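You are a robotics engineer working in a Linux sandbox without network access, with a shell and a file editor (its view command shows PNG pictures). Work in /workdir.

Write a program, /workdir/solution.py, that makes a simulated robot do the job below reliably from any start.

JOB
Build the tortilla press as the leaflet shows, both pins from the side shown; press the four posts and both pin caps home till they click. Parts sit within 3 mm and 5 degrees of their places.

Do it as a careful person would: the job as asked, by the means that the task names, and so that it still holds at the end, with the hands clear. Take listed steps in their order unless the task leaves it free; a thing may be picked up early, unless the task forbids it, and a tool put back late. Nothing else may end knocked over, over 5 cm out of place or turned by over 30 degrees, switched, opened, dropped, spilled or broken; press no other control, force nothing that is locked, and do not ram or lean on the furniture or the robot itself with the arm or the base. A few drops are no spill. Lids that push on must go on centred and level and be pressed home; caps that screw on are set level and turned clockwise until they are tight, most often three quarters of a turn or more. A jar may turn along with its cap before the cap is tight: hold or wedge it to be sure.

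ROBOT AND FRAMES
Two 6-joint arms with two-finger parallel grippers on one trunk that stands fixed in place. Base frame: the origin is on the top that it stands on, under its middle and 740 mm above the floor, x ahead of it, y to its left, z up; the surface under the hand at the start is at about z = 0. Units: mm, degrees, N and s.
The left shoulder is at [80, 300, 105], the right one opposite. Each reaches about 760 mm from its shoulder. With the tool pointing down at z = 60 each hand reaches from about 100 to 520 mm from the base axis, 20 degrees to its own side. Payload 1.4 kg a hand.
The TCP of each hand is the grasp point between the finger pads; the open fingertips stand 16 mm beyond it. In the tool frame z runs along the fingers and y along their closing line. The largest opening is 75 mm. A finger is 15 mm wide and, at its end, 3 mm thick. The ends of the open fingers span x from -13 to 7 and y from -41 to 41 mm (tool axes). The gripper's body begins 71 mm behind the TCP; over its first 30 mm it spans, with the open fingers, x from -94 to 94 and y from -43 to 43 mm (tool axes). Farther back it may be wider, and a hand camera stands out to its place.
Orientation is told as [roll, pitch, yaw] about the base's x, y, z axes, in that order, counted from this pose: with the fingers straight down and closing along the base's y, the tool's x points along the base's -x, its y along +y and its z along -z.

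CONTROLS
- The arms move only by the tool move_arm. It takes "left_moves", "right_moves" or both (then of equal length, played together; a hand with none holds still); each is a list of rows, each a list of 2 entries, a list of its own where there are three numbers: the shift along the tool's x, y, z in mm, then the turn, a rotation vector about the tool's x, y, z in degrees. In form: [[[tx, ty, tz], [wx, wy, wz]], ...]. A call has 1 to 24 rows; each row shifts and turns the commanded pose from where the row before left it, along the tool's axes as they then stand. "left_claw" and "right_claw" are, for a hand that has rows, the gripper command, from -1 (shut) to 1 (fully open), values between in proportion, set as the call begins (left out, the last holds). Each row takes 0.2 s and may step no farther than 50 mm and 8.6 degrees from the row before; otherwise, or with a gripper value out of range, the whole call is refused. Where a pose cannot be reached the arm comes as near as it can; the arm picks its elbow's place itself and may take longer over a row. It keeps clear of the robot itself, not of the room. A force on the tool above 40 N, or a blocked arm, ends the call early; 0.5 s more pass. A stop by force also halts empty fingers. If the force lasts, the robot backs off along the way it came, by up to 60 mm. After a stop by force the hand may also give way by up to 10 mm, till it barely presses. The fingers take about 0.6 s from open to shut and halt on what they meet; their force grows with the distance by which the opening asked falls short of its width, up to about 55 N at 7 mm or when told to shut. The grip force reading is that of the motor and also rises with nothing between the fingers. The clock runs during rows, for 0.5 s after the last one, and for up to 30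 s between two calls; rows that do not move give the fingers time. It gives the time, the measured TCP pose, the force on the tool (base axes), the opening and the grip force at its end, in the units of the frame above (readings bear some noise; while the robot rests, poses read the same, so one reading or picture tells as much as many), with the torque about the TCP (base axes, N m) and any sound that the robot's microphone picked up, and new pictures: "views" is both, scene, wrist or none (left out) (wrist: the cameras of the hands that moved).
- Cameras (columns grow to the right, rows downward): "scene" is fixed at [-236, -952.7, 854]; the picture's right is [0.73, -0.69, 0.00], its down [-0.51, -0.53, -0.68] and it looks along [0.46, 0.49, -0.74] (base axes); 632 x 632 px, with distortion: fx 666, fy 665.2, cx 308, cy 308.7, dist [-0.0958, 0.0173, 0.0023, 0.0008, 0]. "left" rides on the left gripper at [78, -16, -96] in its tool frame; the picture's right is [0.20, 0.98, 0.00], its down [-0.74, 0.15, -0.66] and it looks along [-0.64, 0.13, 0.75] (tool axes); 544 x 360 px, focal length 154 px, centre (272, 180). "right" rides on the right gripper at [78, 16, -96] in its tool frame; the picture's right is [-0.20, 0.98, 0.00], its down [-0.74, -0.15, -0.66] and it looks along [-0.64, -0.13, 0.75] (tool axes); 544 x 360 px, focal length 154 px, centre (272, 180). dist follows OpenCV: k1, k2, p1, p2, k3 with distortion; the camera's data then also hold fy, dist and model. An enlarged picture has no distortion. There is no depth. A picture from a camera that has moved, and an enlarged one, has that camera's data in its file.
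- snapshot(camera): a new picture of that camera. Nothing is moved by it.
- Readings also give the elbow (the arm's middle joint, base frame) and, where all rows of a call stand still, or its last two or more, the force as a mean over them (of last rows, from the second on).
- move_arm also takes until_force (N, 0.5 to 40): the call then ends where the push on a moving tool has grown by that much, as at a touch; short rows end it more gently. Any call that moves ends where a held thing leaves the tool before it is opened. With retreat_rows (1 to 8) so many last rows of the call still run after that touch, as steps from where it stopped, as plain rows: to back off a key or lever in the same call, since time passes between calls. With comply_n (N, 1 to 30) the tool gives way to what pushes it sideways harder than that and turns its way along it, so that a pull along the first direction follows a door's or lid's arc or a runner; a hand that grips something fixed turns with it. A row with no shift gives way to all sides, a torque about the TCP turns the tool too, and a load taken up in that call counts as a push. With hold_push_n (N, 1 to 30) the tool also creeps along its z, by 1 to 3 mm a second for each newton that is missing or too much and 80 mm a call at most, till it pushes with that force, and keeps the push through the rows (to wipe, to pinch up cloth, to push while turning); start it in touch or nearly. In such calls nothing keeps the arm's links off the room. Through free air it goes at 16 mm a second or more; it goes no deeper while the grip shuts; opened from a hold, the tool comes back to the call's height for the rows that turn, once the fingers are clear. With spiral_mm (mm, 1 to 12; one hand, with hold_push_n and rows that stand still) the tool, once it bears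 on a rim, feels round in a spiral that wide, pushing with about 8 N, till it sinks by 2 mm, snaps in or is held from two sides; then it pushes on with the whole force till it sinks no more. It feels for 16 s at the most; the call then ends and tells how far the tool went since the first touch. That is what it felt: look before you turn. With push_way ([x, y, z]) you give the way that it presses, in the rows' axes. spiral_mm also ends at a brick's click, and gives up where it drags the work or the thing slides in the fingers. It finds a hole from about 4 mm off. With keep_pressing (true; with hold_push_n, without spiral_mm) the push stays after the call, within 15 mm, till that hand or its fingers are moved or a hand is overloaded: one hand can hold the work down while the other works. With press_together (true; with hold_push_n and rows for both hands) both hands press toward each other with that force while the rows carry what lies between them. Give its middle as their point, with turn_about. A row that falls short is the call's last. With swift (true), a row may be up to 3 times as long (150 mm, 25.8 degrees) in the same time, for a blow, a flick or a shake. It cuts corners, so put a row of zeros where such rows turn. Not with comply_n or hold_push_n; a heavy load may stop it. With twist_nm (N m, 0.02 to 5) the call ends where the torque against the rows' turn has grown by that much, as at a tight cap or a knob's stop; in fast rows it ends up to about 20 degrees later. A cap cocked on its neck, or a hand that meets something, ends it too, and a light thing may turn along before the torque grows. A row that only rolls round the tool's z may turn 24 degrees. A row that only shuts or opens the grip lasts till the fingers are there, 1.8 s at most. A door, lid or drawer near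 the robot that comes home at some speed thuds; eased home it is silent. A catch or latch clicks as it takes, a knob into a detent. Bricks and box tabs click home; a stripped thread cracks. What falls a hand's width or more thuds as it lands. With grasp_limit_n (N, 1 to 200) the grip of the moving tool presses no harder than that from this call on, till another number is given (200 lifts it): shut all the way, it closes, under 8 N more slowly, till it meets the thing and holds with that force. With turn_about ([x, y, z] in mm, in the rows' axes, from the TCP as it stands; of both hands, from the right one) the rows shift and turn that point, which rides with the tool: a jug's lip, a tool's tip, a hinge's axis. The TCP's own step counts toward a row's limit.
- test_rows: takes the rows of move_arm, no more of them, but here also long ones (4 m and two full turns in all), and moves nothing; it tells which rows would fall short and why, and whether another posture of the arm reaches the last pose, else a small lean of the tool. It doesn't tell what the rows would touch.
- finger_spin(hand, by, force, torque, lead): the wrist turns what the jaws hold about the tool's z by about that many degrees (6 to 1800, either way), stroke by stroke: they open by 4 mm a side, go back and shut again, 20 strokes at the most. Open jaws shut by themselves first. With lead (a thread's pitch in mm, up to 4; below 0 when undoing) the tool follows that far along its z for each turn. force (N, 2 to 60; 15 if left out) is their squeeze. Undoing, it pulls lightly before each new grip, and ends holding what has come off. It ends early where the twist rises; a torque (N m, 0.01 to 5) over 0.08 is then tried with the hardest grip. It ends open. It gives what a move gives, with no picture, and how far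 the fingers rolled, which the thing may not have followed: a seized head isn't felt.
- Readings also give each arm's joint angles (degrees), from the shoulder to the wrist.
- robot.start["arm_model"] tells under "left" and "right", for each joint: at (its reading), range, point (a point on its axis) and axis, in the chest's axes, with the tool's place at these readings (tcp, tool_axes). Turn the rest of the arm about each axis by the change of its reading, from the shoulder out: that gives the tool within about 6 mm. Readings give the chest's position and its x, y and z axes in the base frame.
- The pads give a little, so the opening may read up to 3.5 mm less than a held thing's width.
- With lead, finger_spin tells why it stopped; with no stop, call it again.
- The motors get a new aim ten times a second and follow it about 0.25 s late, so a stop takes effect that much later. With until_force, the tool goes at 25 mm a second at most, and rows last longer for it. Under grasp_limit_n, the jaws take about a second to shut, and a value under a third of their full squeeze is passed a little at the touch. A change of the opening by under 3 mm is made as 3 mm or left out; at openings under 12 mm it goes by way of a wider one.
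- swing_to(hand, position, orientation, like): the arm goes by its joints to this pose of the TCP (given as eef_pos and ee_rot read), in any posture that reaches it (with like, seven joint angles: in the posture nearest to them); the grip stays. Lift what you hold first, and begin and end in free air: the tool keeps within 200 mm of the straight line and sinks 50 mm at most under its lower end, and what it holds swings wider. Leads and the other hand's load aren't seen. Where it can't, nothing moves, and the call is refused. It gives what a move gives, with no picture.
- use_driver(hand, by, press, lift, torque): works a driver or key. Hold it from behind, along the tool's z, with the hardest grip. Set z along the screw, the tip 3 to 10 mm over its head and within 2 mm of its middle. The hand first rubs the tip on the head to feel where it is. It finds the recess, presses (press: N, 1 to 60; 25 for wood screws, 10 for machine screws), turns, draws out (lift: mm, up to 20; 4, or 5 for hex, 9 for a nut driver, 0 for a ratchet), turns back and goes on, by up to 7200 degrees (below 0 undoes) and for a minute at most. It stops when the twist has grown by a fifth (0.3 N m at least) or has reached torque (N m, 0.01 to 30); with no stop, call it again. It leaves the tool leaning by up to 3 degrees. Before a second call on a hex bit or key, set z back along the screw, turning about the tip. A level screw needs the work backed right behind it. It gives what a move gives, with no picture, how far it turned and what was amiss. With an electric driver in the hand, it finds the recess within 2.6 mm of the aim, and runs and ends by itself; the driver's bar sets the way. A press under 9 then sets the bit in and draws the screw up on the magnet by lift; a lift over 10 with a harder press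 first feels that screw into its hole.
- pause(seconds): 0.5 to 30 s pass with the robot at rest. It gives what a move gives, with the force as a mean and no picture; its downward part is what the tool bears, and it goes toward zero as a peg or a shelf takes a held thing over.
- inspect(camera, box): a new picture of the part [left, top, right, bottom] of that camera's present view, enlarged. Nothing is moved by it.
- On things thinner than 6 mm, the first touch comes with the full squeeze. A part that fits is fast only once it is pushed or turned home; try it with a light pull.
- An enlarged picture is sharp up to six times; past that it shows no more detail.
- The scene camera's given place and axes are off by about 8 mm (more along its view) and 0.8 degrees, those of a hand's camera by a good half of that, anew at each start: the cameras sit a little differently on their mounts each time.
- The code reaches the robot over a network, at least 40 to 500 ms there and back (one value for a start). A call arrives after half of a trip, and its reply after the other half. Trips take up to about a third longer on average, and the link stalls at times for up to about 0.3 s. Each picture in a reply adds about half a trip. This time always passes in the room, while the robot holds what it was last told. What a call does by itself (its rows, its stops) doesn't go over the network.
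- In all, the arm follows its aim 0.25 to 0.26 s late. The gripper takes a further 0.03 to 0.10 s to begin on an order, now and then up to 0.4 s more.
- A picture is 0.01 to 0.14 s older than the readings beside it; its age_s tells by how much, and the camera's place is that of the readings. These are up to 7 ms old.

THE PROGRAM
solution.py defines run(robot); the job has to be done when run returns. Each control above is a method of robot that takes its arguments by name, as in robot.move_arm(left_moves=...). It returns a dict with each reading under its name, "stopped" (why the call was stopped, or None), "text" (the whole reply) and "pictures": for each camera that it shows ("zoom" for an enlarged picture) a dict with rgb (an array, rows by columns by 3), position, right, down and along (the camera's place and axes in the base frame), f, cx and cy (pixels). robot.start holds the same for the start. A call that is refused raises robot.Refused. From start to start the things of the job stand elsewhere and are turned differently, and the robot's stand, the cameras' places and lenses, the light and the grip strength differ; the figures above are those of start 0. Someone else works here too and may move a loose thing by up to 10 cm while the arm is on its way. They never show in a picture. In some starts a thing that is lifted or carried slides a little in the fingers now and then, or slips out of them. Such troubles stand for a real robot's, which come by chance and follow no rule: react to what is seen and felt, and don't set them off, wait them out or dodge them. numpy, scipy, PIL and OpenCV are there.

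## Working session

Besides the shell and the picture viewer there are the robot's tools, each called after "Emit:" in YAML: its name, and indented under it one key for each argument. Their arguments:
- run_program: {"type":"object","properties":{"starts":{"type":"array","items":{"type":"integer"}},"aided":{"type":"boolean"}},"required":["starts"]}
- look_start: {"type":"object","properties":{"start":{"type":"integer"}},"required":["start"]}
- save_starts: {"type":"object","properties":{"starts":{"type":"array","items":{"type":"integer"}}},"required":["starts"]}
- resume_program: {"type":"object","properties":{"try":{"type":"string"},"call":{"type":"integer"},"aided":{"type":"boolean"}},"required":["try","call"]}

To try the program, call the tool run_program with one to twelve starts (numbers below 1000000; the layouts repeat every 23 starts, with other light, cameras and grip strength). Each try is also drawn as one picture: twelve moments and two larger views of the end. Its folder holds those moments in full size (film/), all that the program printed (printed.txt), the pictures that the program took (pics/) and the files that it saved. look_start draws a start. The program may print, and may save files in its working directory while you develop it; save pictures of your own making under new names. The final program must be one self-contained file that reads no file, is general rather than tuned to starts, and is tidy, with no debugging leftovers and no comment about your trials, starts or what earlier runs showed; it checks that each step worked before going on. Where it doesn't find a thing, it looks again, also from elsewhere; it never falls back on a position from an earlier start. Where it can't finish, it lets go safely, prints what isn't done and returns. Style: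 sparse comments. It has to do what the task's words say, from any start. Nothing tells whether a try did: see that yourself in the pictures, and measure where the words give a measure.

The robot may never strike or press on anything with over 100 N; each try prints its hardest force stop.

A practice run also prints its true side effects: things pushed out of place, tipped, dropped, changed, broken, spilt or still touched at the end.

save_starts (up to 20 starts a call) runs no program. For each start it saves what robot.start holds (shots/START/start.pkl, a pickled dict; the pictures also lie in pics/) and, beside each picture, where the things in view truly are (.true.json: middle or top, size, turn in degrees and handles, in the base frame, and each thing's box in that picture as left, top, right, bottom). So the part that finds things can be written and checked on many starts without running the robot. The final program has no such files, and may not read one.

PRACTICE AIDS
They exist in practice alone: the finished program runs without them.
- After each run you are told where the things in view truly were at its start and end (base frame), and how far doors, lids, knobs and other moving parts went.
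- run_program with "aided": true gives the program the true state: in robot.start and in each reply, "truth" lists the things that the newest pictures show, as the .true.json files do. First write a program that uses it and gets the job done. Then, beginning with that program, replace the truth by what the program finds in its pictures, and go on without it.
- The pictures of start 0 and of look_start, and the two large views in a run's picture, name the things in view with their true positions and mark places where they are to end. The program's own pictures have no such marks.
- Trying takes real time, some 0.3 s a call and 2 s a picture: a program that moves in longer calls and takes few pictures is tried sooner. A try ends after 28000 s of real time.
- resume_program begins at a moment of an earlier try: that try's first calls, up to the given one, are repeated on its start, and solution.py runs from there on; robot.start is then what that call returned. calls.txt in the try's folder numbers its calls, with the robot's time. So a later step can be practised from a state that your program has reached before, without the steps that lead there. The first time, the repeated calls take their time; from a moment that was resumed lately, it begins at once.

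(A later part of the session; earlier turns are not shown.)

```bash
cd /workdir; cat src/d_vision.py src/e_arm.py
```

```text
class Thing:
    def __init__(self, name="", shape=None, T=None):
        self.name, self.shape, self.T, self.covariance = name, shape, T, None


class View:
    """A picture, taken by a camera that sits at mount on its carrier."""
    BINS, GAMMA = 12, 1.8
    TONES = np.float32([[0.33, 1.4, 0], [0.34, -1.4, 1.4], [0.33, 0, -1.4]])

    def __init__(self, picture, carrier, mount, screens=()):
        self.rgb, self.f = picture["rgb"], picture["f"]
        self.centre = np.array([picture["cx"], picture["cy"]]) - 0.5
        self.size = np.array(self.rgb.shape[1::-1])
        self.carrier, self.mount, self.screens = carrier, mount, list(screens)
        light = cv2.GaussianBlur((self.rgb.astype(np.float32) + 25) ** self.GAMMA, (0, 0), 0.8)
        self.slopes = [cv2.Scharr(light, cv2.CV_32F, *d, scale=1 / 32 / self.GAMMA) for d in ((1, 0), (0, 1))]
        self.light = light
        self.grain = max(0.006, 2.2 * float(np.median(np.linalg.norm(self.slopes[0][::3, ::3] / light[::3, ::3] @ self.TONES, axis=2))))
        self.distances = None

    @property
    def T(self):
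        return self.carrier.T @ self.mount

    def pixels(self, C):
        return self.f * C[..., :2] / np.maximum(C[..., 2:], 1.0) + self.centre

    def project(self, P):
        return self.pixels(apply(inv(self.T), P))

    def inside(self, uv, border=2):
        return ((uv >= border) & (uv <= self.size - 1 - border)).all(-1)

    def hidden(self, P, screens):
        out, eye = np.zeros(len(P), bool), self.T[:3, 3]
        for thing, margin in screens:
            back = inv(thing.T)
            e, Q = apply(back, eye), apply(back, P)
            rays = (Q - e) / np.linalg.norm(Q - e, axis=1, keepdims=True)
            for solid in thing.shape.solids:
                c = solid.centre - e
                near = ~out & (c @ c - np.maximum(rays @ c, 0) ** 2 < (solid.radius + 2 * abs(margin)) ** 2)
                if near.any() and solid.distance(e) > margin + 12:
                    out[near] = solid.hides(e, Q[near], margin)
        return out

    def shows(self, P, but=None):
        return self.inside(self.project(P)) & ~self.hidden(P, [(t, m) for t, m in self.screens if t is not but])

    def samples(self, thing, spacing=4.0, in_full=False):
        """Points, directions and weights of the thing's edges that show, or would if nothing cut them off."""
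        rel = inv(self.T) @ thing.T
        P, D, W = thing.shape.outline(inv(rel)[:3, 3])
        C = apply(rel, P)
        uv = self.pixels(C)
        step = np.linalg.norm(self.pixels(apply(rel, P + Shape.STEP * D)) - uv, axis=1)
        step = np.where((self.inside(uv, 3) | in_full) & (C[:, 2] > 20), step, 0)
        keep = np.flatnonzero(np.diff(np.cumsum(step) // spacing, prepend=0))
        screens = [(t, m) for t, m in self.screens if t is not thing and not in_full] + [(thing, -0.1)]
        keep = keep[~self.hidden(apply(thing.T, P[keep]), screens)]
        return P[keep], D[keep], W[keep]

    def edge_distances(self):
        """For each direction, how many half pixels every pixel is from an edge that runs that way."""
        if self.distances is None:
            gx, gy = (cv2.transform(g / self.light, self.TONES.T) for g in self.slopes)
            xx, yy, xy = (np.einsum("ijk,ijk->ij", a, b) for a, b in ((gx, gx), (gy, gy), (gx, gy)))
            del gx, gy
            size = np.sqrt(np.hypot(xx - yy, 2 * xy)) * 20 / self.grain
            angle = 0.5 * np.arctan2(cv2.blur(2 * xy, (3, 3)), cv2.blur(xx - yy, (3, 3)))
            edge = cv2.Canny(np.int16(size * np.cos(angle)), np.int16(size * np.sin(angle)), 35, 70, L2gradient=True) > 0
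            turn = angle[edge] * self.BINS / np.pi + self.BINS / 2
            self.distances = np.ones((self.BINS, *edge.shape), np.uint8)
            for k, plane in enumerate(self.distances):
                plane[edge] = np.abs((turn - k + self.BINS / 2) % self.BINS - self.BINS / 2) > 1.15
                plane[:] = np.minimum(2 * cv2.distanceTransform(plane, cv2.DIST_L2, 3) + 0.5, 255)
        return self.distances

    def agreement(self, samples, poses, tolerance):
        """How well the sampled edges meet the picture's, for each of many poses."""
        P, D, W = samples
        rel = np.float32(inv(self.T) @ poses)
        turn = rel[:, :3, :3].transpose(0, 2, 1)
        C = np.float32(P) @ turn + rel[:, None, :3, 3]
        uv = self.pixels(C)
        d = self.pixels(C + np.float32(D) @ turn) - uv
        k = np.rint(np.arctan2(d[..., 1], d[..., 0]) * self.BINS / np.pi).astype(int) % self.BINS
        at = np.clip(np.rint(uv), 0, self.size - 1).astype(int)
        gap = self.edge_distances()[k, at[..., 1], at[..., 0]] / np.float32(2 * tolerance)
        return np.where(self.inside(uv), 1 / (1 + gap ** 2), 0.25) @ W / max(W.sum(), 1e-9)

    def crossings(self, uv, normal, reach):
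        """Offsets and strengths of the edges met along each normal."""
        s = np.arange(-reach - 1, reach + 2, dtype=np.float32)
        tangent = normal[:, ::-1] * (-1, 1)
        lines = [np.float32(uv[:, None] + s[:, None] * normal[:, None] + k * tangent[:, None]) for k in (-1.5, 0, 1.5)]
        gx, gy, light = (sum(cv2.remap(m, at, None, cv2.INTER_LINEAR, None, cv2.BORDER_REPLICATE) for at in lines) for m in (*self.slopes, self.light))
        across, along = (gx * d[:, :1, None] + gy * d[:, 1:, None] for d in np.float32([normal, tangent]))
        g, contrast, skew = (np.linalg.norm(v @ self.TONES, axis=2) for v in (across, across / light, along / light))
        a, b, c = g[:, :-2], g[:, 1:-1], g[:, 2:]
        clean = np.maximum(contrast - 1.5 * skew - 0.3 * self.grain, 0)[:, 1:-1] * ((b > a) & (b >= c))
        offset = s[1:-1] + np.clip((c - a) / np.maximum(4 * b - 2 * a - 2 * c, 1e-9), -0.5, 0.5)
        return offset, clean ** 2 / (clean ** 2 + 0.035 * clean + self.grain ** 2)


def nudges(V):
    T = np.tile(np.eye(4), (len(V), 1, 1))
    T[:, :3, :3], T[:, :3, 3] = Rotation.from_rotvec(V[:, 3:], degrees=True).as_matrix(), V[:, :3]
    return T


def nudge(v):
    return pose(rot(v[3:]), v[:3])


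def twist(T):
    return np.concatenate([T[:3, 3], rotvec(T[:3, :3])])


def adjoint(T):
    A = np.zeros((6, 6))
    A[:3, :3] = A[3:, 3:] = T[:3, :3]
    A[:3, 3:] = np.radians(np.cross(T[:3, 3], T[:3, :3].T).T)
    return A


def search(views, thing, spreads, count=1500):
    """The best pose of the thing within the spreads, each a frame and six deviations in it."""
    sights = [(view, [a[::1 + len(a) // 110] for a in view.samples(thing)]) for view in views]
    sights = [(view, samples) for view, samples in sights if len(samples[0]) >= 8]
    if not sights:
        return thing.T
    rng = np.random.default_rng(0)

    def poses(U):
        T = thing.T
        for i, (F, sigma) in enumerate(spreads):
            T = F @ nudges(U[:, 6 * i:6 * i + 6] @ root_of(sigma).T) @ inv(F) @ T
        return T

    U = rng.normal(size=(2 * count, 6 * len(spreads)))
    scatters = [np.median([np.linalg.norm(view.project(apply(T, P)) - view.project(apply(thing.T, P)), axis=1) for T in poses(U[:20])])
                for view, (P, _, _) in sights]
    U *= rng.uniform(0.2, 1.4, (len(U), 1))
    for scale in (0.4, 0.25, 0.14, 0.08, 0.04):
        scores = [view.agreement(samples, poses(U), max(1.5, 0.5 * scale * scatter)) for (view, samples), scatter in zip(sights, scatters)]
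        score = np.average(scores, 0, [min(len(samples[0]), 50) for _, samples in sights]) - 0.004 * (U ** 2).sum(1)
        best = U[np.argsort(-score)[:30]]
        U = np.vstack([best, np.repeat(best, count // 30, 0) + scale * rng.normal(size=(count // 30 * 30, U.shape[1]))])
    return poses(best[:1])[0]


def root_of(sigma):
    return np.diag(np.asarray(sigma, float)) if np.ndim(sigma) == 1 else sigma


class Tie:
    """Holds b where it now is on a (None: in the room), within six deviations in the frame F."""

    def __init__(self, a, b, F, sigma):
        self.a, self.b, self.stiffness = a or Thing(T=np.eye(4)), b, np.linalg.inv(root_of(sigma))
        self.on_a, self.on_b = inv(self.a.T) @ F, inv(b.T) @ F

    def strain(self):
        return self.stiffness @ twist(inv(self.a.T @ self.on_a) @ self.b.T @ self.on_b)

    def rows(self):
        a, b = (self.stiffness @ adjoint(inv(F)) for F in (self.on_a, self.on_b))
        return -self.strain(), [(self.a, -a), (self.b, b)]


def edge_rows(view, thing, samples, width):
    P, D, W = samples
    rel = inv(view.T) @ thing.T
    C = apply(rel, P)
    depth = np.maximum(C[:, 2], 10)
    uv = view.pixels(C)
    d = view.pixels(apply(rel, P + 0.1 * D)) - uv
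    normal = d[:, ::-1] * (1, -1) / np.maximum(np.linalg.norm(d, axis=1, keepdims=True), 1e-9)
    width = np.hypot(width, 0.18 * view.f / depth)
    offset, strength = view.crossings(uv, normal, int(2.5 * np.median(width)) + 1)
    like = strength * np.exp(-0.5 * (offset / width[:, None]) ** 2)
    pick = like.argmax(1)[:, None]
    miss, like = np.take_along_axis(offset, pick, 1)[:, 0], like.max(1)
    trust = like / (like + 0.08)
    G = np.column_stack([normal, -(normal * C[:, :2]).sum(1) / depth]) * (view.f / depth)[:, None] @ rel[:3, :3]
    scale = np.sqrt(W * trust * (0.3 + like)) / (2 * width)
    J = np.hstack([G, np.radians(np.cross(P, G))]) * scale[:, None]
    r = miss * scale
    # Outlines may all look a little too wide or too narrow, which must not be taken for distance.
    swell = 0.2 * view.f / depth * scale * np.sign(((uv - uv.mean(0)) * normal).sum(1))
    damp = (1 - (1 + swell @ swell) ** -0.5) / (swell @ swell + 1e-9)
    r, J = r - damp * swell * (swell @ r), J - damp * np.outer(swell, swell @ J)
    return r, [(thing, J), (view.carrier, -J @ adjoint(inv(thing.T) @ view.carrier.T))], trust * 1.08, miss


def fit(sights, free, ties, width=6.0):
    """Moves the free things till their edges meet the pictures'; gives for each sight the share of its samples met, and their count."""
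    index = {id(t): 6 * i for i, t in enumerate(free)}
    widths = np.geomspace(width, 0.8, max(2, int(np.log2(width / 0.8) * 1.3) + 1))
    for stage, w in enumerate(widths):
        if stage % 2 == 0 or w == widths[-1]:
            samples = [view.samples(thing) for view, thing in sights]
        for _ in range(3):
            blocks, quality = [tie.rows() for tie in ties], []
            for (view, thing), s in zip(sights, samples):
                quality.append((0.0, 0))
                if len(s[0]) >= 4:
                    r, terms, trust, _ = edge_rows(view, thing, s, w)
                    blocks.append((r, terms))
                    quality[-1] = (float(trust @ s[2] / s[2].sum()), len(trust))
            H, g = 1e-4 * np.eye(6 * len(free)), np.zeros(6 * len(free))
            for r, terms in blocks:
                J = np.zeros((len(r), len(g)))
                for t, part in terms:
                    if id(t) in index:
                        J[:, index[id(t)]:index[id(t)] + 6] += part
                H += J.T @ J
                g += J.T @ r
            for t, v in zip(free, np.linalg.solve(H, g).reshape(-1, 6)):
                t.T = t.T @ nudge(v)
    covariance = np.linalg.inv(H)
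    for i, t in enumerate(free):
        t.covariance = covariance[6 * i:6 * i + 6, 6 * i:6 * i + 6]
    return quality


def lengthwise(views, thing, slender):
    """The share of edges met among those that fix a thing along its length; of a slender one, also at either end."""
    sights = [(edge_rows(view, thing, s, 0.8)[2], *s) for view in views for s in [view.samples(thing)] if len(s[0]) >= 4]
    if not sights:
        return 0.0
    trust, P, D, W = map(np.concatenate, zip(*sights))
    C = thing.shape.corners()
    k = np.ptp(C, axis=0).argmax()
    along = (P[:, k] - C[:, k].min()) / np.ptp(C[:, k])
    weights = W * np.array([1 - D[:, k] ** 2, slender & (along < 0.2), slender & (along > 0.8)])
    return ((weights @ trust + 6 * trust @ W / W.sum()) / (weights.sum(1) + 6)).min()


def camera_pose(picture):
    axes = np.column_stack([picture["right"], picture["down"], picture["along"]])
    return pose(Rotation.from_matrix(axes).as_matrix(), picture["position"])


class Trouble(Exception):
    """A step went wrong and may be tried again."""


class Arm:
    """Moves a hand in true poses; a filter learns from the pictures how these differ from the readings."""
    LASTING = [1.5, 1.5, 1.5, 2.5, 2.5, 2.5, 10, 10, 3, 0.25, 0.3, 0.7, 0.8]
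    PASSING = np.array([0.3, 0.25, 0.3, 0.4, 0.4, 0.4])
    PLAY = np.array([0.12, 0.03, 0.04, 0.1, 0.1, 0.1])
    STIFFNESS = np.array([6, 6, 6, 0.26, 0.24, 0.24])
    LIMB_BALLS = 15

    def __init__(self, cell, side):
        start = cell.robot.start
        self.cell, self.side, self.sign = cell, side, 1 if side == "left" else -1
        self.chain = Chain(start["arm_model"][side], np.array(start["chest position"]))
        self.errors = np.zeros(19)
        self.doubt = np.diag(np.concatenate([self.LASTING, self.PASSING]) ** 2)
        self.hand, self.limbs = Thing(side + " hand"), Thing(side + " arm", T=np.eye(4))
        self.held = self.grip = self.first_grip = self.width = self.q = self.gap = None
        self.take_readings(start)
        self.aim = self.read
        self.mount = inv(self.read) @ camera_pose(cell.picture(side))
        self.camera_y = -16 * self.sign

    def take_readings(self, reply):
        R = Rotation.from_euler("xyz", reply[self.side + "_ee_rot"], degrees=True).as_matrix() @ DOWN
        self.read = pose(R, reply[self.side + "_eef_pos"])
        self.force = np.array(reply[self.side + "_force"])
        q, gap = self.chain.joints(self.read), reply[self.side + "_finger_gap"]
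        travel = 0 if self.q is None else np.linalg.norm(q - self.q)
        if travel > 0.25:
            keep = np.concatenate([np.ones(13), np.exp(-travel / 120 - (self.PLAY / self.PASSING) ** 2 / 2)])
            self.errors *= keep
            self.doubt *= np.outer(keep, keep)
            self.doubt[13:, 13:] += np.diag((1 - keep[13:] ** 2) * self.PASSING ** 2)
        if self.gap is None or abs(gap - self.gap) > 0.15:
            self.gap, self.hand.shape = gap, gripper_shape(max(gap, 0))
        self.q = q
        self.set_hand(self.true_pose(q, self.errors))

    def set_hand(self, T):
        self.hand.T = T
        if self.held:
            self.held.T = T @ self.grip

    def joint_errors(self, q, errors):
        lever = np.cumsum((np.sin(np.radians(np.cumsum(q[1:4]) - [0, self.chain.bend, 0])) * [2.6, 2.5, 1.3])[::-1])[::-1]
        sideways = np.sin(np.radians(q[4])) * np.cos(np.radians(q[1:4].sum()))
        return errors[:6] + errors[13:] + np.concatenate([[0], errors[9:13] * [lever[0] - 3, lever[1] - 2, lever[2], sideways], [0]])

    def true_pose(self, q, errors):
        return shift(*errors[6:9]) @ self.chain.tool(q + self.joint_errors(q, errors))

    def joints_for(self, T):
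        true = self.chain.joints(shift(*-self.errors[6:9]) @ T)
        return true - self.joint_errors(true - self.errors[:6], self.errors)

    def rough_joints(self, T):
        return self.chain.joints(shift(*-self.errors[6:9]) @ T) - self.errors[:6]

    def sensitivity(self):
        back = inv(self.true_pose(self.q, self.errors))
        return np.column_stack([10 * twist(back @ self.true_pose(self.q, self.errors + 0.1 * d)) for d in np.eye(19)])

    def spread(self):
        J = self.sensitivity()
        return np.linalg.cholesky(J @ self.doubt @ J.T + 1e-4 * np.eye(6))

    def loosen(self, times):
        self.doubt[13:, 13:] += np.diag((times * self.PASSING) ** 2)

    def learn(self):
        """Takes in the hand's pose as just fitted."""
        J, seen = self.sensitivity(), self.hand.T
        if self.held:
            self.grip = inv(seen) @ self.held.T
            distance, angle = apart(inv(self.grip) @ Cell.PAD, inv(self.first_grip) @ Cell.PAD)
            if distance > 3.5 or angle > 4:
                self.first_grip = self.grip
        S = J @ self.doubt @ J.T + 1e-4 * np.eye(6)
        K = self.doubt @ J.T @ np.linalg.inv(S)
        for _ in range(2):
            self.errors = self.errors + K @ twist(inv(self.true_pose(self.q, self.errors)) @ seen)
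        self.doubt = self.doubt - K @ (S - self.hand.covariance) @ K.T
        self.loosen(0.1)
        self.set_hand(self.true_pose(self.q, self.errors))

    def bones(self, q):
        """Shoulder, elbow, the knee of the forearm, wrist, and the wrist's last motor."""
        q = q + self.errors[:6]
        b, swing = self.chain.bones(q) + self.errors[6:9], rot(Z * q[0])
        return b[0], b[1], b[1] - 55 * (swing @ rot(Y * q[1:3].sum()))[:, 0], b[2], b[3] - 45 * (swing @ rot(Y * q[1:4].sum()))[:, 0]

    def balls(self, T, gap, q):
        """Gripper and limbs as balls in the room."""
        own, (shoulder, elbow, knee, wrist, motor) = gripper_balls(int(round(gap)), self.camera_y), self.bones(q)
        centres = np.vstack([apply(T, own[:, :3]), np.linspace(shoulder, elbow, 8)[1:], np.linspace(knee, wrist, 7), motor])
        return centres, np.concatenate([own[:, 3], [42] * 6, [55, 52, 50], [45] * 5, [40]])

    def dress(self):
        shoulder, elbow, knee, wrist, motor = self.bones(self.q)
        s = self.limbs.shape = Shape().solid(beam(shoulder * (1, 1, 0), shoulder + 30 * Z, 54))
        for a, b, radius in ((shoulder, elbow, 46), (elbow, knee, 50), (knee, wrist, 46), (wrist, motor, 44)):
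            s.solid(beam(a - 36 * unit(b - a), b + 36 * unit(b - a), radius))
        s.solid(apply(self.hand.T, beam((-20, 0, -108), (98, self.camera_y * 1.2, -96), 16)))

    def rows_to(self, aims):
        rows = []
        for T in aims:
            step = twist(inv(self.aim) @ T)
            rows.append([step[:3].tolist(), step[3:].tolist()])
            self.aim = T
        return rows

    def objection(self, path):
        """What the robot says to a way through these joint angles; nothing moves."""
        aim, rows = self.aim, self.rows_to([self.chain.tool(q) for q in path[::-1 - (len(path) - 1) // 24][::-1]])
        self.aim = aim
        return self.cell.robot.test_rows(**{self.side + "_moves": rows})["text"]

    def can_hold(self, T):
        """The other arm counts only once it is parked."""
        text = self.objection([self.joints_for(T)])
        return "no clear posture" not in text or "other arm" in text and not self.cell.parked(self.cell.other(self))

    def send(self, aims, gap=None, touching=False, **options):
        """Runs through poses given as they are read."""
        if gap is not None:
            options[self.side + "_claw"] = float(np.clip(gap / 37.5 - 1, -1, 1))
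        for i in range(0, len(aims), 24):
            reply = self.cell.move(**{self.side + "_moves": self.rows_to(aims[i:i + 24])}, **options)
            if reply["stopped"] or "out of reach" in reply["text"]:
                break
        self.keep_track(reply, touching)
        return reply

    def keep_track(self, reply, touching):
        """The commanded pose is not told; in free air the readings scatter about it."""
        distance, angle = apart(self.aim, self.read)
        if reply["stopped"] or "out of reach" in reply["text"] or not touching and (distance > 3.5 or angle > 1.5):
            self.aim = self.read
        elif not touching:
            self.aim = between(self.aim, self.read, 0.2)

    def aim_for(self, T):
        q = self.joints_for(T)
        if self.chain.slack(q) < -3:
            raise Trouble(f"the {self.side} hand cannot reach its aim")
        return self.chain.tool(q)

    def loaded(self, T, point, force):
        """The angles to ask of the soft joints so that they hold a pose while a point of the hand pushes with a force."""
        q, point = self.joints_for(T), apply(inv(T), point)
        levers = np.array([apply(self.chain.tool(q + d) - self.chain.tool(q - d), point) for d in np.eye(6)]) / np.radians(2000)
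        return q + levers @ force / self.STIFFNESS

    def lines(self, poses, pace):
        return self.steps(map(self.aim_for, poses), pace)

    def steps(self, ends, pace):
        aims = [self.aim]
        for end in ends:
            start, (distance, angle) = aims[-1], apart(aims[-1], end)
            aims += [between(start, end, s) for s in eased(max(distance / pace, angle / 6))]
        return aims[1:]

    def glide(self, T, pace=16, **options):
        return self.send(self.lines([T], pace), **options)

    def lift(self, height):
        q = np.clip(self.joints_for(backed(self.hand.T, height)), *Chain.ENDS)
        self.send(self.steps([self.chain.tool(q)], 14))

    def trace(self, poses, pace):
        return self.send(self.lines(poses, pace), touching=True)

    def arrive(self, T, back):
        """Always comes in from the same side, so that the lag of the joints repeats and is made up for."""
        around = 4 * unit(np.cross(Z, T[:3, 3] - self.chain.foot))
        if self.send(self.lines([shift(*(back + around)) @ T, shift(*0.3 * back) @ T, T], 12))["stopped"]:
            raise Trouble(f"the {self.side} hand was stopped")
        self.aim = self.read

    def settle(self, T, pace=16, within=2.5):
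        for _ in range(3):
            if self.glide(T, pace)["stopped"]:
                raise Trouble(f"the {self.side} hand was stopped")
            if apart(self.hand.T, T)[0] < within:
                return
        if apart(self.hand.T, T)[0] > 5:
            raise Trouble(f"the {self.side} hand does not get to its aim")

    def wiggle(self, end, sides, rows=18, period=6):
        """Goes to a pose given as it is read, circling by two sideways offsets that fade at the end."""
        k = np.arange(1, rows + 1)
        size, turn = np.minimum(1, np.minimum(k / 2, (rows - k) / 3)), 2 * np.pi * k / period
        offsets = np.outer(size * np.sin(turn), sides[0]) + np.outer(size * np.cos(turn), sides[1])
        return self.send([shift(*d) @ between(self.aim, end, s) for d, s in zip(offsets, k / rows)], touching=True)

    def follow(self, path, gap=None):
        path = [self.chain.joints(self.aim), *path[1:]]
        dense = np.vstack([np.linspace(a, b, 2 + int(np.abs(b - a).max() / 2)) for a, b in zip(path, path[1:])])
        poses = [self.chain.tool(q) for q in dense]
        pace = 32 if self.held else 44
        effort = [max(*np.divide(apart(A, B), (pace, 7.8)), np.abs(b - a).max() / 12) for A, B, a, b in zip(poses, poses[1:], dense, dense[1:])]
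        length = np.concatenate([[0], np.cumsum(np.add(effort, 1e-6))])
        at = length[-1] * eased(length[-1])
        return self.send([self.chain.tool(q) for q in np.column_stack([np.interp(at, length, j) for j in dense.T])], gap)

    def set_gap(self, gap):
        self.send([self.aim] * 2, gap, touching=True)


def backed(tool, height):
    """The tool's pose moved as straight up as it can be without its fingers closing in on what is between them."""
    return shift(*height * unit(Z - tool[:3, 1] * np.clip(tool[2, 1], -0.8, 0.8))) @ tool


def eased(length):
    """Fractions of a way that is so many full steps long, starting and ending gently."""
    n = 1
    while True:
        k = np.arange(n)
        steps = np.minimum(1, np.minimum(0.5 * (k + 1), 0.3 * (n - k)))
        if steps.sum() >= length:
            return np.cumsum(steps) / steps.sum()
        n += 1
```

```bash
cd /workdir; cat src/f_cell.py
```

```text
def table_grid(step):
    x, y = np.meshgrid(np.arange(-60, 760, step), np.arange(-860, 860, step))
    return np.column_stack([x.ravel(), y.ravel(), np.zeros(x.size)])


Match = namedtuple("Match", "merit agreed seen worst")


class Lost(Trouble):
    def __init__(self, thing):
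        super().__init__(f"the {thing.name} is not seen where it was expected")
        self.thing = thing


class Part(Thing):
    """A thing that rests on the table or on its parent, with the doubt about its pose (room axes)."""
    STILL = np.array([1.5, 1.5, 0.2, 0.15, 0.15, 0.6])
    PUT = np.array([2.5, 2.5, 0.3, 0.5, 0.5, 3.0])

    def __init__(self, name, shape, T=None, parent=None):
        super().__init__(name, shape, T)
        self.parent, self.doubt, self.floor, self.built = parent, self.PUT, None, False

    def middle(self):
        C = self.shape.corners()
        return apply(self.T, (C.min(0) + C.max(0)) / 2)

    def corners(self):
        return apply(self.T, self.shape.corners())

    def level(self):
        if self.floor is not None:
            up = self.T[:3, np.abs(self.T[2, :3]).argmax()]
            up, c = up * np.sign(up[2]), self.middle()
            self.T = pose(rot(unit(np.cross(up, Z)) * np.degrees(np.arccos(min(up[2], 1)))), c) @ shift(*-c) @ self.T
        low = self.corners()[:, 2].min()
        if self.floor is not None or low < 3:
            self.T = shift(0, 0, (self.floor or 0) - low) @ self.T


class Cell:
    """The robot, what it knows of the table, and how it looks and gets about."""
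    IN_HAND = np.array([2.0, 0.4, 2.0, 1.2, 3.0, 1.0])
    PAD = shift(-0.5, 0, 9)

    def __init__(self, robot):
        self.robot, self.things, self.clicks = robot, [], 0
        self.pictures = dict(robot.start["pictures"])
        self.arms = [Arm(self, side) for side in ("left", "right")]
        self.scene = Thing("scene camera", T=camera_pose(self.picture("scene")))
        stand = Shape().solid(beam(0 * Z, 85 * Z, 54)).solid(beam((0, 0, 60), (-180, 0, 720), 27))
        for arm in self.arms:
            foot = arm.chain.foot * (1, 1, 0)
            stand.solid(foot + corners_of((-35, -104, 30), (34, 104, 58)))
        self.stand = Thing("stand", stand, np.eye(4))
        eye, along = self.scene.T[:3, 3], self.scene.T[:3, 2]
        grid, self.rests = table_grid(30), {}
        self.keep_in_sight(grid[(np.linalg.norm(grid - eye + along * eye[2] / along[2], axis=1) < 400) & (grid[:, 0] > 60)])

    def picture(self, camera):
        if camera not in self.pictures:
            self.pictures[camera] = self.robot.snapshot(camera=camera)["pictures"][camera]
        return self.pictures[camera]

    def named(self, name):
        return [t for t in self.things if t.name == name]

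    def other(self, arm):
        return self.arms[self.arms[0] is arm]

    def move(self, **call):
        reply = self.robot.move_arm(**call)
        for arm in self.arms:
            arm.take_readings(reply)
        return self.listen(reply)

    def push(self, pushes, force):
        """Each hand holds its pose and pushes at its point along its direction; true if the robot does so."""
        ends = {arm: (arm.aim, arm.chain.tool(np.clip(arm.loaded(T, point, force * way), *Chain.ENDS))) for arm, (T, point, way) in pushes.items()}
        shares = eased(min(max(apart(*pair)[0] for pair in ends.values()) / 6, 20))
        reply = self.move(**{arm.side + "_moves": arm.rows_to([between(*pair, s) for s in shares]) for arm, pair in ends.items()})
        last = re.search(r"out of reach.*?row (\d+)", reply["text"])
        for arm, pair in ends.items():
            if reply["stopped"]:
                arm.aim = arm.read
            elif last:
                arm.aim = between(*pair, np.append(0, shares)[int(last[1]) - 1:][:2].mean())
        return not (reply["stopped"] or last)

    def press(self, pushes):
        """Pushes harder and harder, then lets off; true if something clicked."""
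        clicks = self.clicks
        for force in range(2, 51, 4):
            going = self.push(pushes, force)
            log('  press', force, *[(twist(inv(T) @ arm.hand.T).round(1), arm.force) for arm, (T, _, _) in pushes.items()])
            if not going or self.clicks > clicks:
                break
        self.push(pushes, 0)
        return self.clicks > clicks

    def listen(self, reply):
        self.clicks += any("heard" in line and ("snap" in line or "click" in line) for line in reply["text"].lower().splitlines())
        return reply

    def carry(self, thing, T, but=()):
        """Gives a thing a new pose and takes along what lies on it."""
        change, thing.T = T @ inv(thing.T), T
        for t in self.things:
            if t.parent is thing and t not in but:
                self.carry(t, change @ t.T, but)

    def screens(self, eye):
        for arm in self.arms:
            arm.dress()
        out = [(self.stand, 3)] + [(t, 0.7) for t in self.things]
        out += [(arm.hand, 0.9 if arm is eye else 3) for arm in self.arms]
        return out + [(arm.limbs, 3) for arm in self.arms if arm is not eye]

    def view(self, eye, picture):
        """eye is an arm, or None for the scene camera."""
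        return View(picture, eye.hand if eye else self.scene, eye.mount if eye else np.eye(4), self.screens(eye))

    def enlarge(self, eye, box):
        reply = self.robot.inspect(camera=eye.side if eye else "scene", box=[int(v) for v in box])
        return self.listen(reply)["pictures"]["zoom"]

    def frame(self, eye, points, margin):
        """The box round some points in a camera's plain picture, that picture's size, and its pixels per mm."""
        p = self.picture(eye.side if eye else "scene")
        size = np.array(p["rgb"].shape[1::-1])
        C = apply(inv(eye.hand.T @ eye.mount if eye else self.scene.T), points)
        depth = np.maximum(C[:, 2:], 30)
        xy = C[:, :2] / depth
        xy = xy * (1 + p.get("dist", [0])[0] * np.minimum((xy ** 2).sum(1, keepdims=True), 1))
        lo, hi = (np.clip(p["f"] * v + (p["cx"], p["cy"]), 0, size) for v in ((xy - margin / depth).min(0), (xy + margin / depth).max(0)))
        return lo, hi, size, p["f"] / np.median(depth)

    def zoom(self, eye, points, margin=10):
        lo, hi, size, _ = self.frame(eye, points, margin)
        half = size / 2 * max(1 / 6, *((hi - lo) / size))
        middle = np.clip((lo + hi) / 2, half, size - half)
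        return self.view(eye, self.enlarge(eye, [*(middle - half), *(middle + half)]))

    def mosaic(self, eye, points, detail):
        """One picture of some points, put together from enlarged ones, with about so many pixels per mm."""
        lo, hi, size, plain = self.frame(eye, points, 0)
        counts = np.ceil((hi - lo + 1) / size * np.clip(0.9 * detail / plain, 1, 6)).astype(int)
        half = size / 2 * np.clip(1.06 * ((hi - lo) / counts / size).max(), 1 / 6, 1)
        middles = [np.clip(lo + (hi - lo) * (np.array(at) + 0.5) / counts, half, size - half) for at in np.ndindex(*counts)]
        tiles = [self.enlarge(eye, [*(middle - half), *(middle + half)]) for middle in middles]
        f = np.median([t["f"] for t in tiles])
        spans = np.array([(np.array([(0, 0), size]) - (t["cx"], t["cy"])) * f / t["f"] for t in tiles])
        origin = spans[:, 0].min(0)
        rgb = np.zeros((*np.int32(spans[:, 1].max(0) - origin)[::-1], 3), np.uint8)
        for t, span in zip(tiles, spans):
            scale = f / t["f"]
            warp = np.column_stack([scale * np.eye(2), span[0] - origin + (scale - 1) / 2])
            cv2.warpAffine(np.ascontiguousarray(t["rgb"]), warp, rgb.shape[1::-1], rgb, cv2.INTER_LINEAR, cv2.BORDER_TRANSPARENT)
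        return self.view(eye, dict(rgb=rgb, f=f, cx=-origin[0], cy=-origin[1]))

    def witness(self, eye, thing, focus, margin):
        """A further view with its camera fitted to the thing, or None if it shows too little of that."""
        view = self.zoom(eye, focus, margin)
        camera = view.carrier = Thing(T=view.carrier.T)
        spreads = [(shift(*thing.middle()), np.hypot(thing.doubt, (4, 4, 3, 0.4, 0.4, 0.7)))] + ([(eye.hand.T, eye.spread())] if eye else [])
        camera.T = thing.T @ inv(search([view], thing, spreads)) @ camera.T
        share, count = fit([(view, thing)], [camera], [Tie(None, camera, *spreads[0])])[0]
        return view if share > 0.65 and share * count > 40 else None

    def observe(self, arm, resting, focus, margin=10, witness=None, play=IN_HAND):
        """Refines the pose of a hand, of resting things, which lie on the first of them, and, given play, of what it holds."""
        views = [self.zoom(arm, focus, margin + 2 * np.linalg.norm(arm.spread()[:3]))] + [witness] * bool(witness)
        for thing in resting:
            thing.level()
        hidden = [t for t in resting if all(len(view.samples(t)[0]) < 16 for view in views)]
        if hidden == resting and arm.held:
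            return
        resting = [t for t in resting[:-1] if t not in hidden] + resting[-1:]
        everything = self.things + [view.carrier for view in views]
        before, results = [t.T for t in everything], []
        for times in (1, 2.5, 5):
            results.append((self.match(arm, views, resting, times, play), [(t.T, t.covariance) for t in everything]))
            for t, T in zip(everything, before):
                t.T = T
            if results[-1][0].agreed > 0.76:
                break
        match, state = max(results, key=lambda r: r[0].merit)
        if match.seen < 0.5:
            raise Lost(match.worst)
        for t, (T, covariance) in zip(everything, state):
            t.T, t.covariance = T, covariance
        arm.learn()
        for thing in resting:
            thing.doubt = np.minimum(thing.doubt, Part.STILL if thing.floor is not None else 1.5)

    def match(self, arm, views, resting, times, play):
        """Fits all poses with so many times the usual doubt; what strays far has to fit the better for it."""
        root, held, cameras = resting[0], [arm.held] * bool(arm.held and play.any()), [view.carrier for view in views]
        spreads = {t: (shift(*t.middle()), t.doubt * (times, times, 1, 1, 1, times)) for t in resting}
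        ties = [Tie(None, root, *spreads[root]), Tie(None, arm.hand, arm.hand.T, arm.spread())]
        ties += [Tie(root, camera, spreads[root][0], (3, 3, 3, 0.5, 0.5, 0.5)) for camera in cameras[1:]]
        loose, in_hand = [Tie(root, t, *spreads[t]) for t in resting[1:]], times * play
        if held:
            loose.append(Tie(arm.hand, Thing(T=arm.hand.T @ arm.first_grip), arm.hand.T @ self.PAD, in_hand))
            loose[-1].b = arm.held
        T = search(views[:1], root, [spreads[root], (arm.hand.T, arm.spread() * (0.8 + 0.4 * times))])
        arm.set_hand(root.T @ inv(T) @ arm.hand.T)
        was = root.T
        fit([(view, root) for view in views], [root] + cameras, ties)
        root.T, now = was, root.T
        self.carry(root, now)
        arm.set_hand(arm.hand.T)
        for thing in resting[1:]:
            self.carry(thing, search(views, thing, [(shift(*thing.middle()), spreads[thing][1])], 600))
        if held:
            arm.held.T = search(views, arm.held, [(arm.hand.T @ self.PAD, in_hand)], 900)
        things, was = resting + held, [t.T for t in resting]
        quality = fit([(view, thing) for view in views for thing in things], things + cameras, ties + loose, 4.0)
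        for thing, T in zip(resting, was):
            thing.T, now = T, thing.T
            self.carry(thing, now, resting)
        if not held:
            arm.set_hand(arm.hand.T)
        shares, counts = np.reshape(quality, (len(views), len(things), 2)).T
        seen = (shares * np.minimum(1, shares * counts / 15)).max(1)
        seen = np.minimum(seen, [lengthwise(views, t, t.name == "lever") + 0.08 for t in things])
        agreed = np.minimum(np.average(shares, 1, np.minimum(counts, 50) + 1e-6), seen)
        strain = sum(((times * tie.strain()) ** 2).sum() for tie in ties[:1] + loose)
        return Match(agreed.sum() - min(0.008 * strain, 0.25), agreed.min(), seen.min(), things[seen.argmin()])

    def gaps(self, centres, radii, ignore=()):
        """How far each ball is from the table and the things on it."""
        out = centres[:, 2] - radii
        for thing in self.things + [self.stand]:
            if thing not in ignore:
                P = apply(inv(thing.T), centres)
                for solid in thing.shape.solids:
                    if (((P - solid.centre) ** 2).sum(1) < (solid.radius + radii + 30) ** 2).any():
                        out = np.minimum(out, solid.distance(P) - radii)
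        return out

    def drop(self, part, way=-Z):
        """How far a part can go before it touches something."""
        P = apply(part.T, part.shape.edges[::10, :3])
        return next((d for d in range(0, 400, 2) if self.gaps(P + d * way, np.zeros(len(P)), [part]).min() < 0), 0)

    def room(self, arm, T, gap, ignore=(), q=None):
        """The clearance of each ball of the arm as a multiple of what it should have."""
        q = arm.rough_joints(T) if q is None else q
        centres, radii = arm.balls(T, gap, q)
        needed = np.minimum(1.3 + 0.07 * np.linalg.norm(centres - apply(T, self.PAD[:3, 3]), axis=1), 16)
        needed[:24] = 2.0
        gaps, (shoulder, elbow) = self.gaps(centres, radii, ignore), arm.bones(q)[:2]
        P, axis = centres[:-Arm.LIMB_BALLS] - shoulder, unit(elbow - shoulder)
        own = np.linalg.norm(P - np.outer(np.maximum(P @ axis, 0), axis), axis=1) - radii[:len(P)] - 40
        gaps[:len(P)] = np.minimum(gaps[:len(P)], own)
        return gaps / needed

    @staticmethod
    def spacing(a, b):
        return (np.linalg.norm(a[0][:, None] - b[0], axis=2) - a[1][:, None] - b[1]).min()

    def freedom(self, arm, q, gap):
        T, other = arm.true_pose(q, arm.errors), self.other(arm)
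        free = self.room(arm, T, gap, [arm.held], q)
        free[:24] /= 5
        free = [free.min()]
        mine, theirs = arm.balls(T, gap, q), other.balls(other.hand.T, other.gap, other.q)
        if arm.held:
            P = np.vstack([arm.held.shape.edges[::14, :3], arm.held.shape.corners()])
            load = apply(T @ arm.grip, P), np.zeros(len(P))
            free.append(self.gaps(*load, [arm.held]).min() / 12)
            mine = np.vstack([mine[0], load[0]]), np.concatenate([mine[1], load[1]])
        return min(*free, self.spacing(mine, theirs) / 30)

    def raised(self, arm, q, up, back):
        T = arm.chain.tool(q)
        out = (T[:3, 3] - arm.chain.foot) * (1, 1, 0)
        inward = unit(out) * min(back, max(np.linalg.norm(out) - 230, 0))
        return np.clip(arm.chain.joints(shift(*(up * Z - inward)) @ T), Chain.LOW + (1, 1, 12, 1, 1, 1), Chain.HIGH - 1)

    def route(self, arm, goal, gap):
        """A way by the joints that keeps clear of everything known, or None."""
        ends = [self.freedom(arm, q, gap) for q in (arm.q, goal)]
        best = (0.55, None)
        for up, back in ((0, 0), (30, 0), (65, 15), (60, 110), (110, 60), (120, 200), (190, 130), (200, 300)):
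            path = [arm.q] + [self.raised(arm, q, up, back) for q in (arm.q, goal) if up] + [goal]
            Q = np.vstack([np.linspace(a, b, 2 + int(np.abs((b - a) * (1, 1, 1, 0.5, 0.5, 0.4)).max() / 2.5))[1:] for a, b in zip(path, path[1:])])
            least = 9
            for q in Q[:-1]:
                wanted = min(1.5, *(max(0.8 * e, 0.05) + np.abs(q - p).max() / 25 for e, p in zip(ends, (arm.q, goal))))
                least = min(least, (self.freedom(arm, q, gap) - min(0, *ends)) / wanted)
                if least < best[0]:
                    break
            if least > best[0] and "would meet" not in arm.objection(Q):
                best = least, path
            if best[0] >= 1:
                break
        return best[1]

    def rise(self, arm):
        """Lifts an empty hand till its fingers could shut on nothing."""
        height = max(range(0, 71, 10), key=lambda h: min(self.freedom(arm, arm.rough_joints(backed(arm.hand.T, h)), 0), 1))
        if height:
            arm.lift(height)

    def travel(self, arm, goal, gap=None):
        """Goes to a pose or to joint angles."""
        goal = arm.joints_for(goal) if goal.ndim == 2 else goal
        if arm.chain.slack(goal) < -3:
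            raise Trouble(f"the {arm.side} hand cannot reach its aim")
        if gap is not None and gap < arm.gap - 2:
            self.rise(arm)
        widest = max(arm.gap, gap or 0)
        path = self.route(arm, goal, widest)
        if path is None:
            raise Trouble(f"the {arm.side} hand finds no free way")
        if arm.follow(path, gap)["stopped"] or apart(arm.read, arm.chain.tool(goal))[0] > 25:
            raise Trouble(f"the {arm.side} hand was stopped on its way")

    def parked(self, arm):
        return np.abs(self.rests[arm] - arm.q).max() < 5

    def park(self, arm):
        """Sends an arm to wait; the other one goes first if it bars the way."""
        if not self.parked(arm):
            try:
                self.travel(arm, self.rests[arm])
            except Trouble:
                for mover in (self.other(arm), arm):
                    self.travel(mover, self.rests[mover])

    def keep_in_sight(self, points):
        """Chooses for each arm a place to wait where it hides few of the points from the scene camera."""
        eye = self.scene.T[:3, 3]
        rays = (points - eye) / np.linalg.norm(points - eye, axis=1, keepdims=True)

        def cost(arm, q):
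            centres, radii = arm.balls(arm.chain.tool(q), 75, q)
            hidden = ((centres - eye) ** 2).sum(1) - (rays @ (centres - eye).T) ** 2 < (radii + 10) ** 2
            return hidden.any(1).mean() + abs(q[0]) / 1500 + q[1] / 800

        for arm in self.arms:
            choices = [np.array([swing * arm.sign, *bends, 0, 0.0]) for swing in range(55, 131, 15) for bends in ((-18, 105, 70), (0, 88, 69))]
            self.rests[arm] = min(choices, key=lambda q: cost(arm, q))

    def overlook(self, target, distance, ways=(-Z,), arms=None, showing=None):
        """Brings one of the hands' cameras to look at a point, as nearly as it can in one of the ways; it may have to show a thing's points."""
        sight = pose(rot(-Y * 14))
        leaning = [unit(way + lean * side) for way in ways for lean in (0.02, 0.3, 0.6, 1.0) for side in spokes(way, 8)]
        poses = np.array([pose(np.column_stack([x, np.cross(z, x), z]), target - far * distance * z) @ inv(sight)
                          for far in (1, 0.8) for z in leaning for x in spokes(z, 12)])
        choices = []
        for arm in arms or self.arms:
            q = arm.rough_joints(poses @ shift(*-arm.mount[:3, 3]))
            slack, probe = arm.chain.slack(q), self.view(arm, self.picture(arm.side))
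            probe.screens = [(t, margin) for t, margin in probe.screens if t is not arm.hand]
            cost = 6 * (1 - (poses[:, :3, :3] @ sight[:3, 2] @ np.transpose(ways)).max(1)) + np.abs(q - arm.q).max(1) / 400
            cost += np.maximum(15 - slack, 0) / 30 + 1 - np.linalg.norm(poses[:, :3, 3] - target, axis=1) / distance
            choices += [(c, arm, joints, probe) for c, joints in zip(cost[slack > 3], q[slack > 3])]
        for _, arm, q, probe in sorted(choices, key=lambda c: c[0])[:150 * len(ways)]:
            probe.carrier = Thing(T=arm.true_pose(q, arm.errors))
            if probe.carrier.T[2, 3] > 125 and (not showing or probe.shows(*showing).mean() > 0.85):
                if self.freedom(arm, q, arm.gap) > 2 and self.route(arm, q, arm.gap):
                    self.travel(arm, q)
                    return arm
        return None

    def find_fingers(self, arm):
        """Finds where the hand's camera truly sits from the outline of the fingers."""
        camera, sights = Thing(T=np.eye(4)), []
        for gap, half in ((75, 84), (24, 57)):
            if abs(arm.gap - gap) > 3:
                arm.set_gap(gap)
            p = self.picture(arm.side)
            box = [p["cx"] - half, p["cy"] - half / 1.5, p["cx"] + half, p["cy"] + half / 1.5]
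            fingers = gripper_shape(arm.gap)
            fingers.solids = []
            sights.append((View(self.enlarge(arm, box), camera, arm.mount), Thing("fingers", fingers, np.eye(4))))
        spread = (arm.mount, np.array([4.5, 4.5, 8, 0.4, 0.4, 0.4]))
        tie, results = Tie(None, camera, *spread), []
        for view, fingers in sights:
            camera.T = np.eye(4)
            camera.T = inv(search([view], fingers, [spread], 3000))
            results.append((min(share for share, _ in fit(sights, [camera], [tie], 8.0)), camera.T))
        share, T = max(results, key=lambda r: r[0])
        if share > 0.7:
            arm.mount = T @ arm.mount
        return share > 0.7
```

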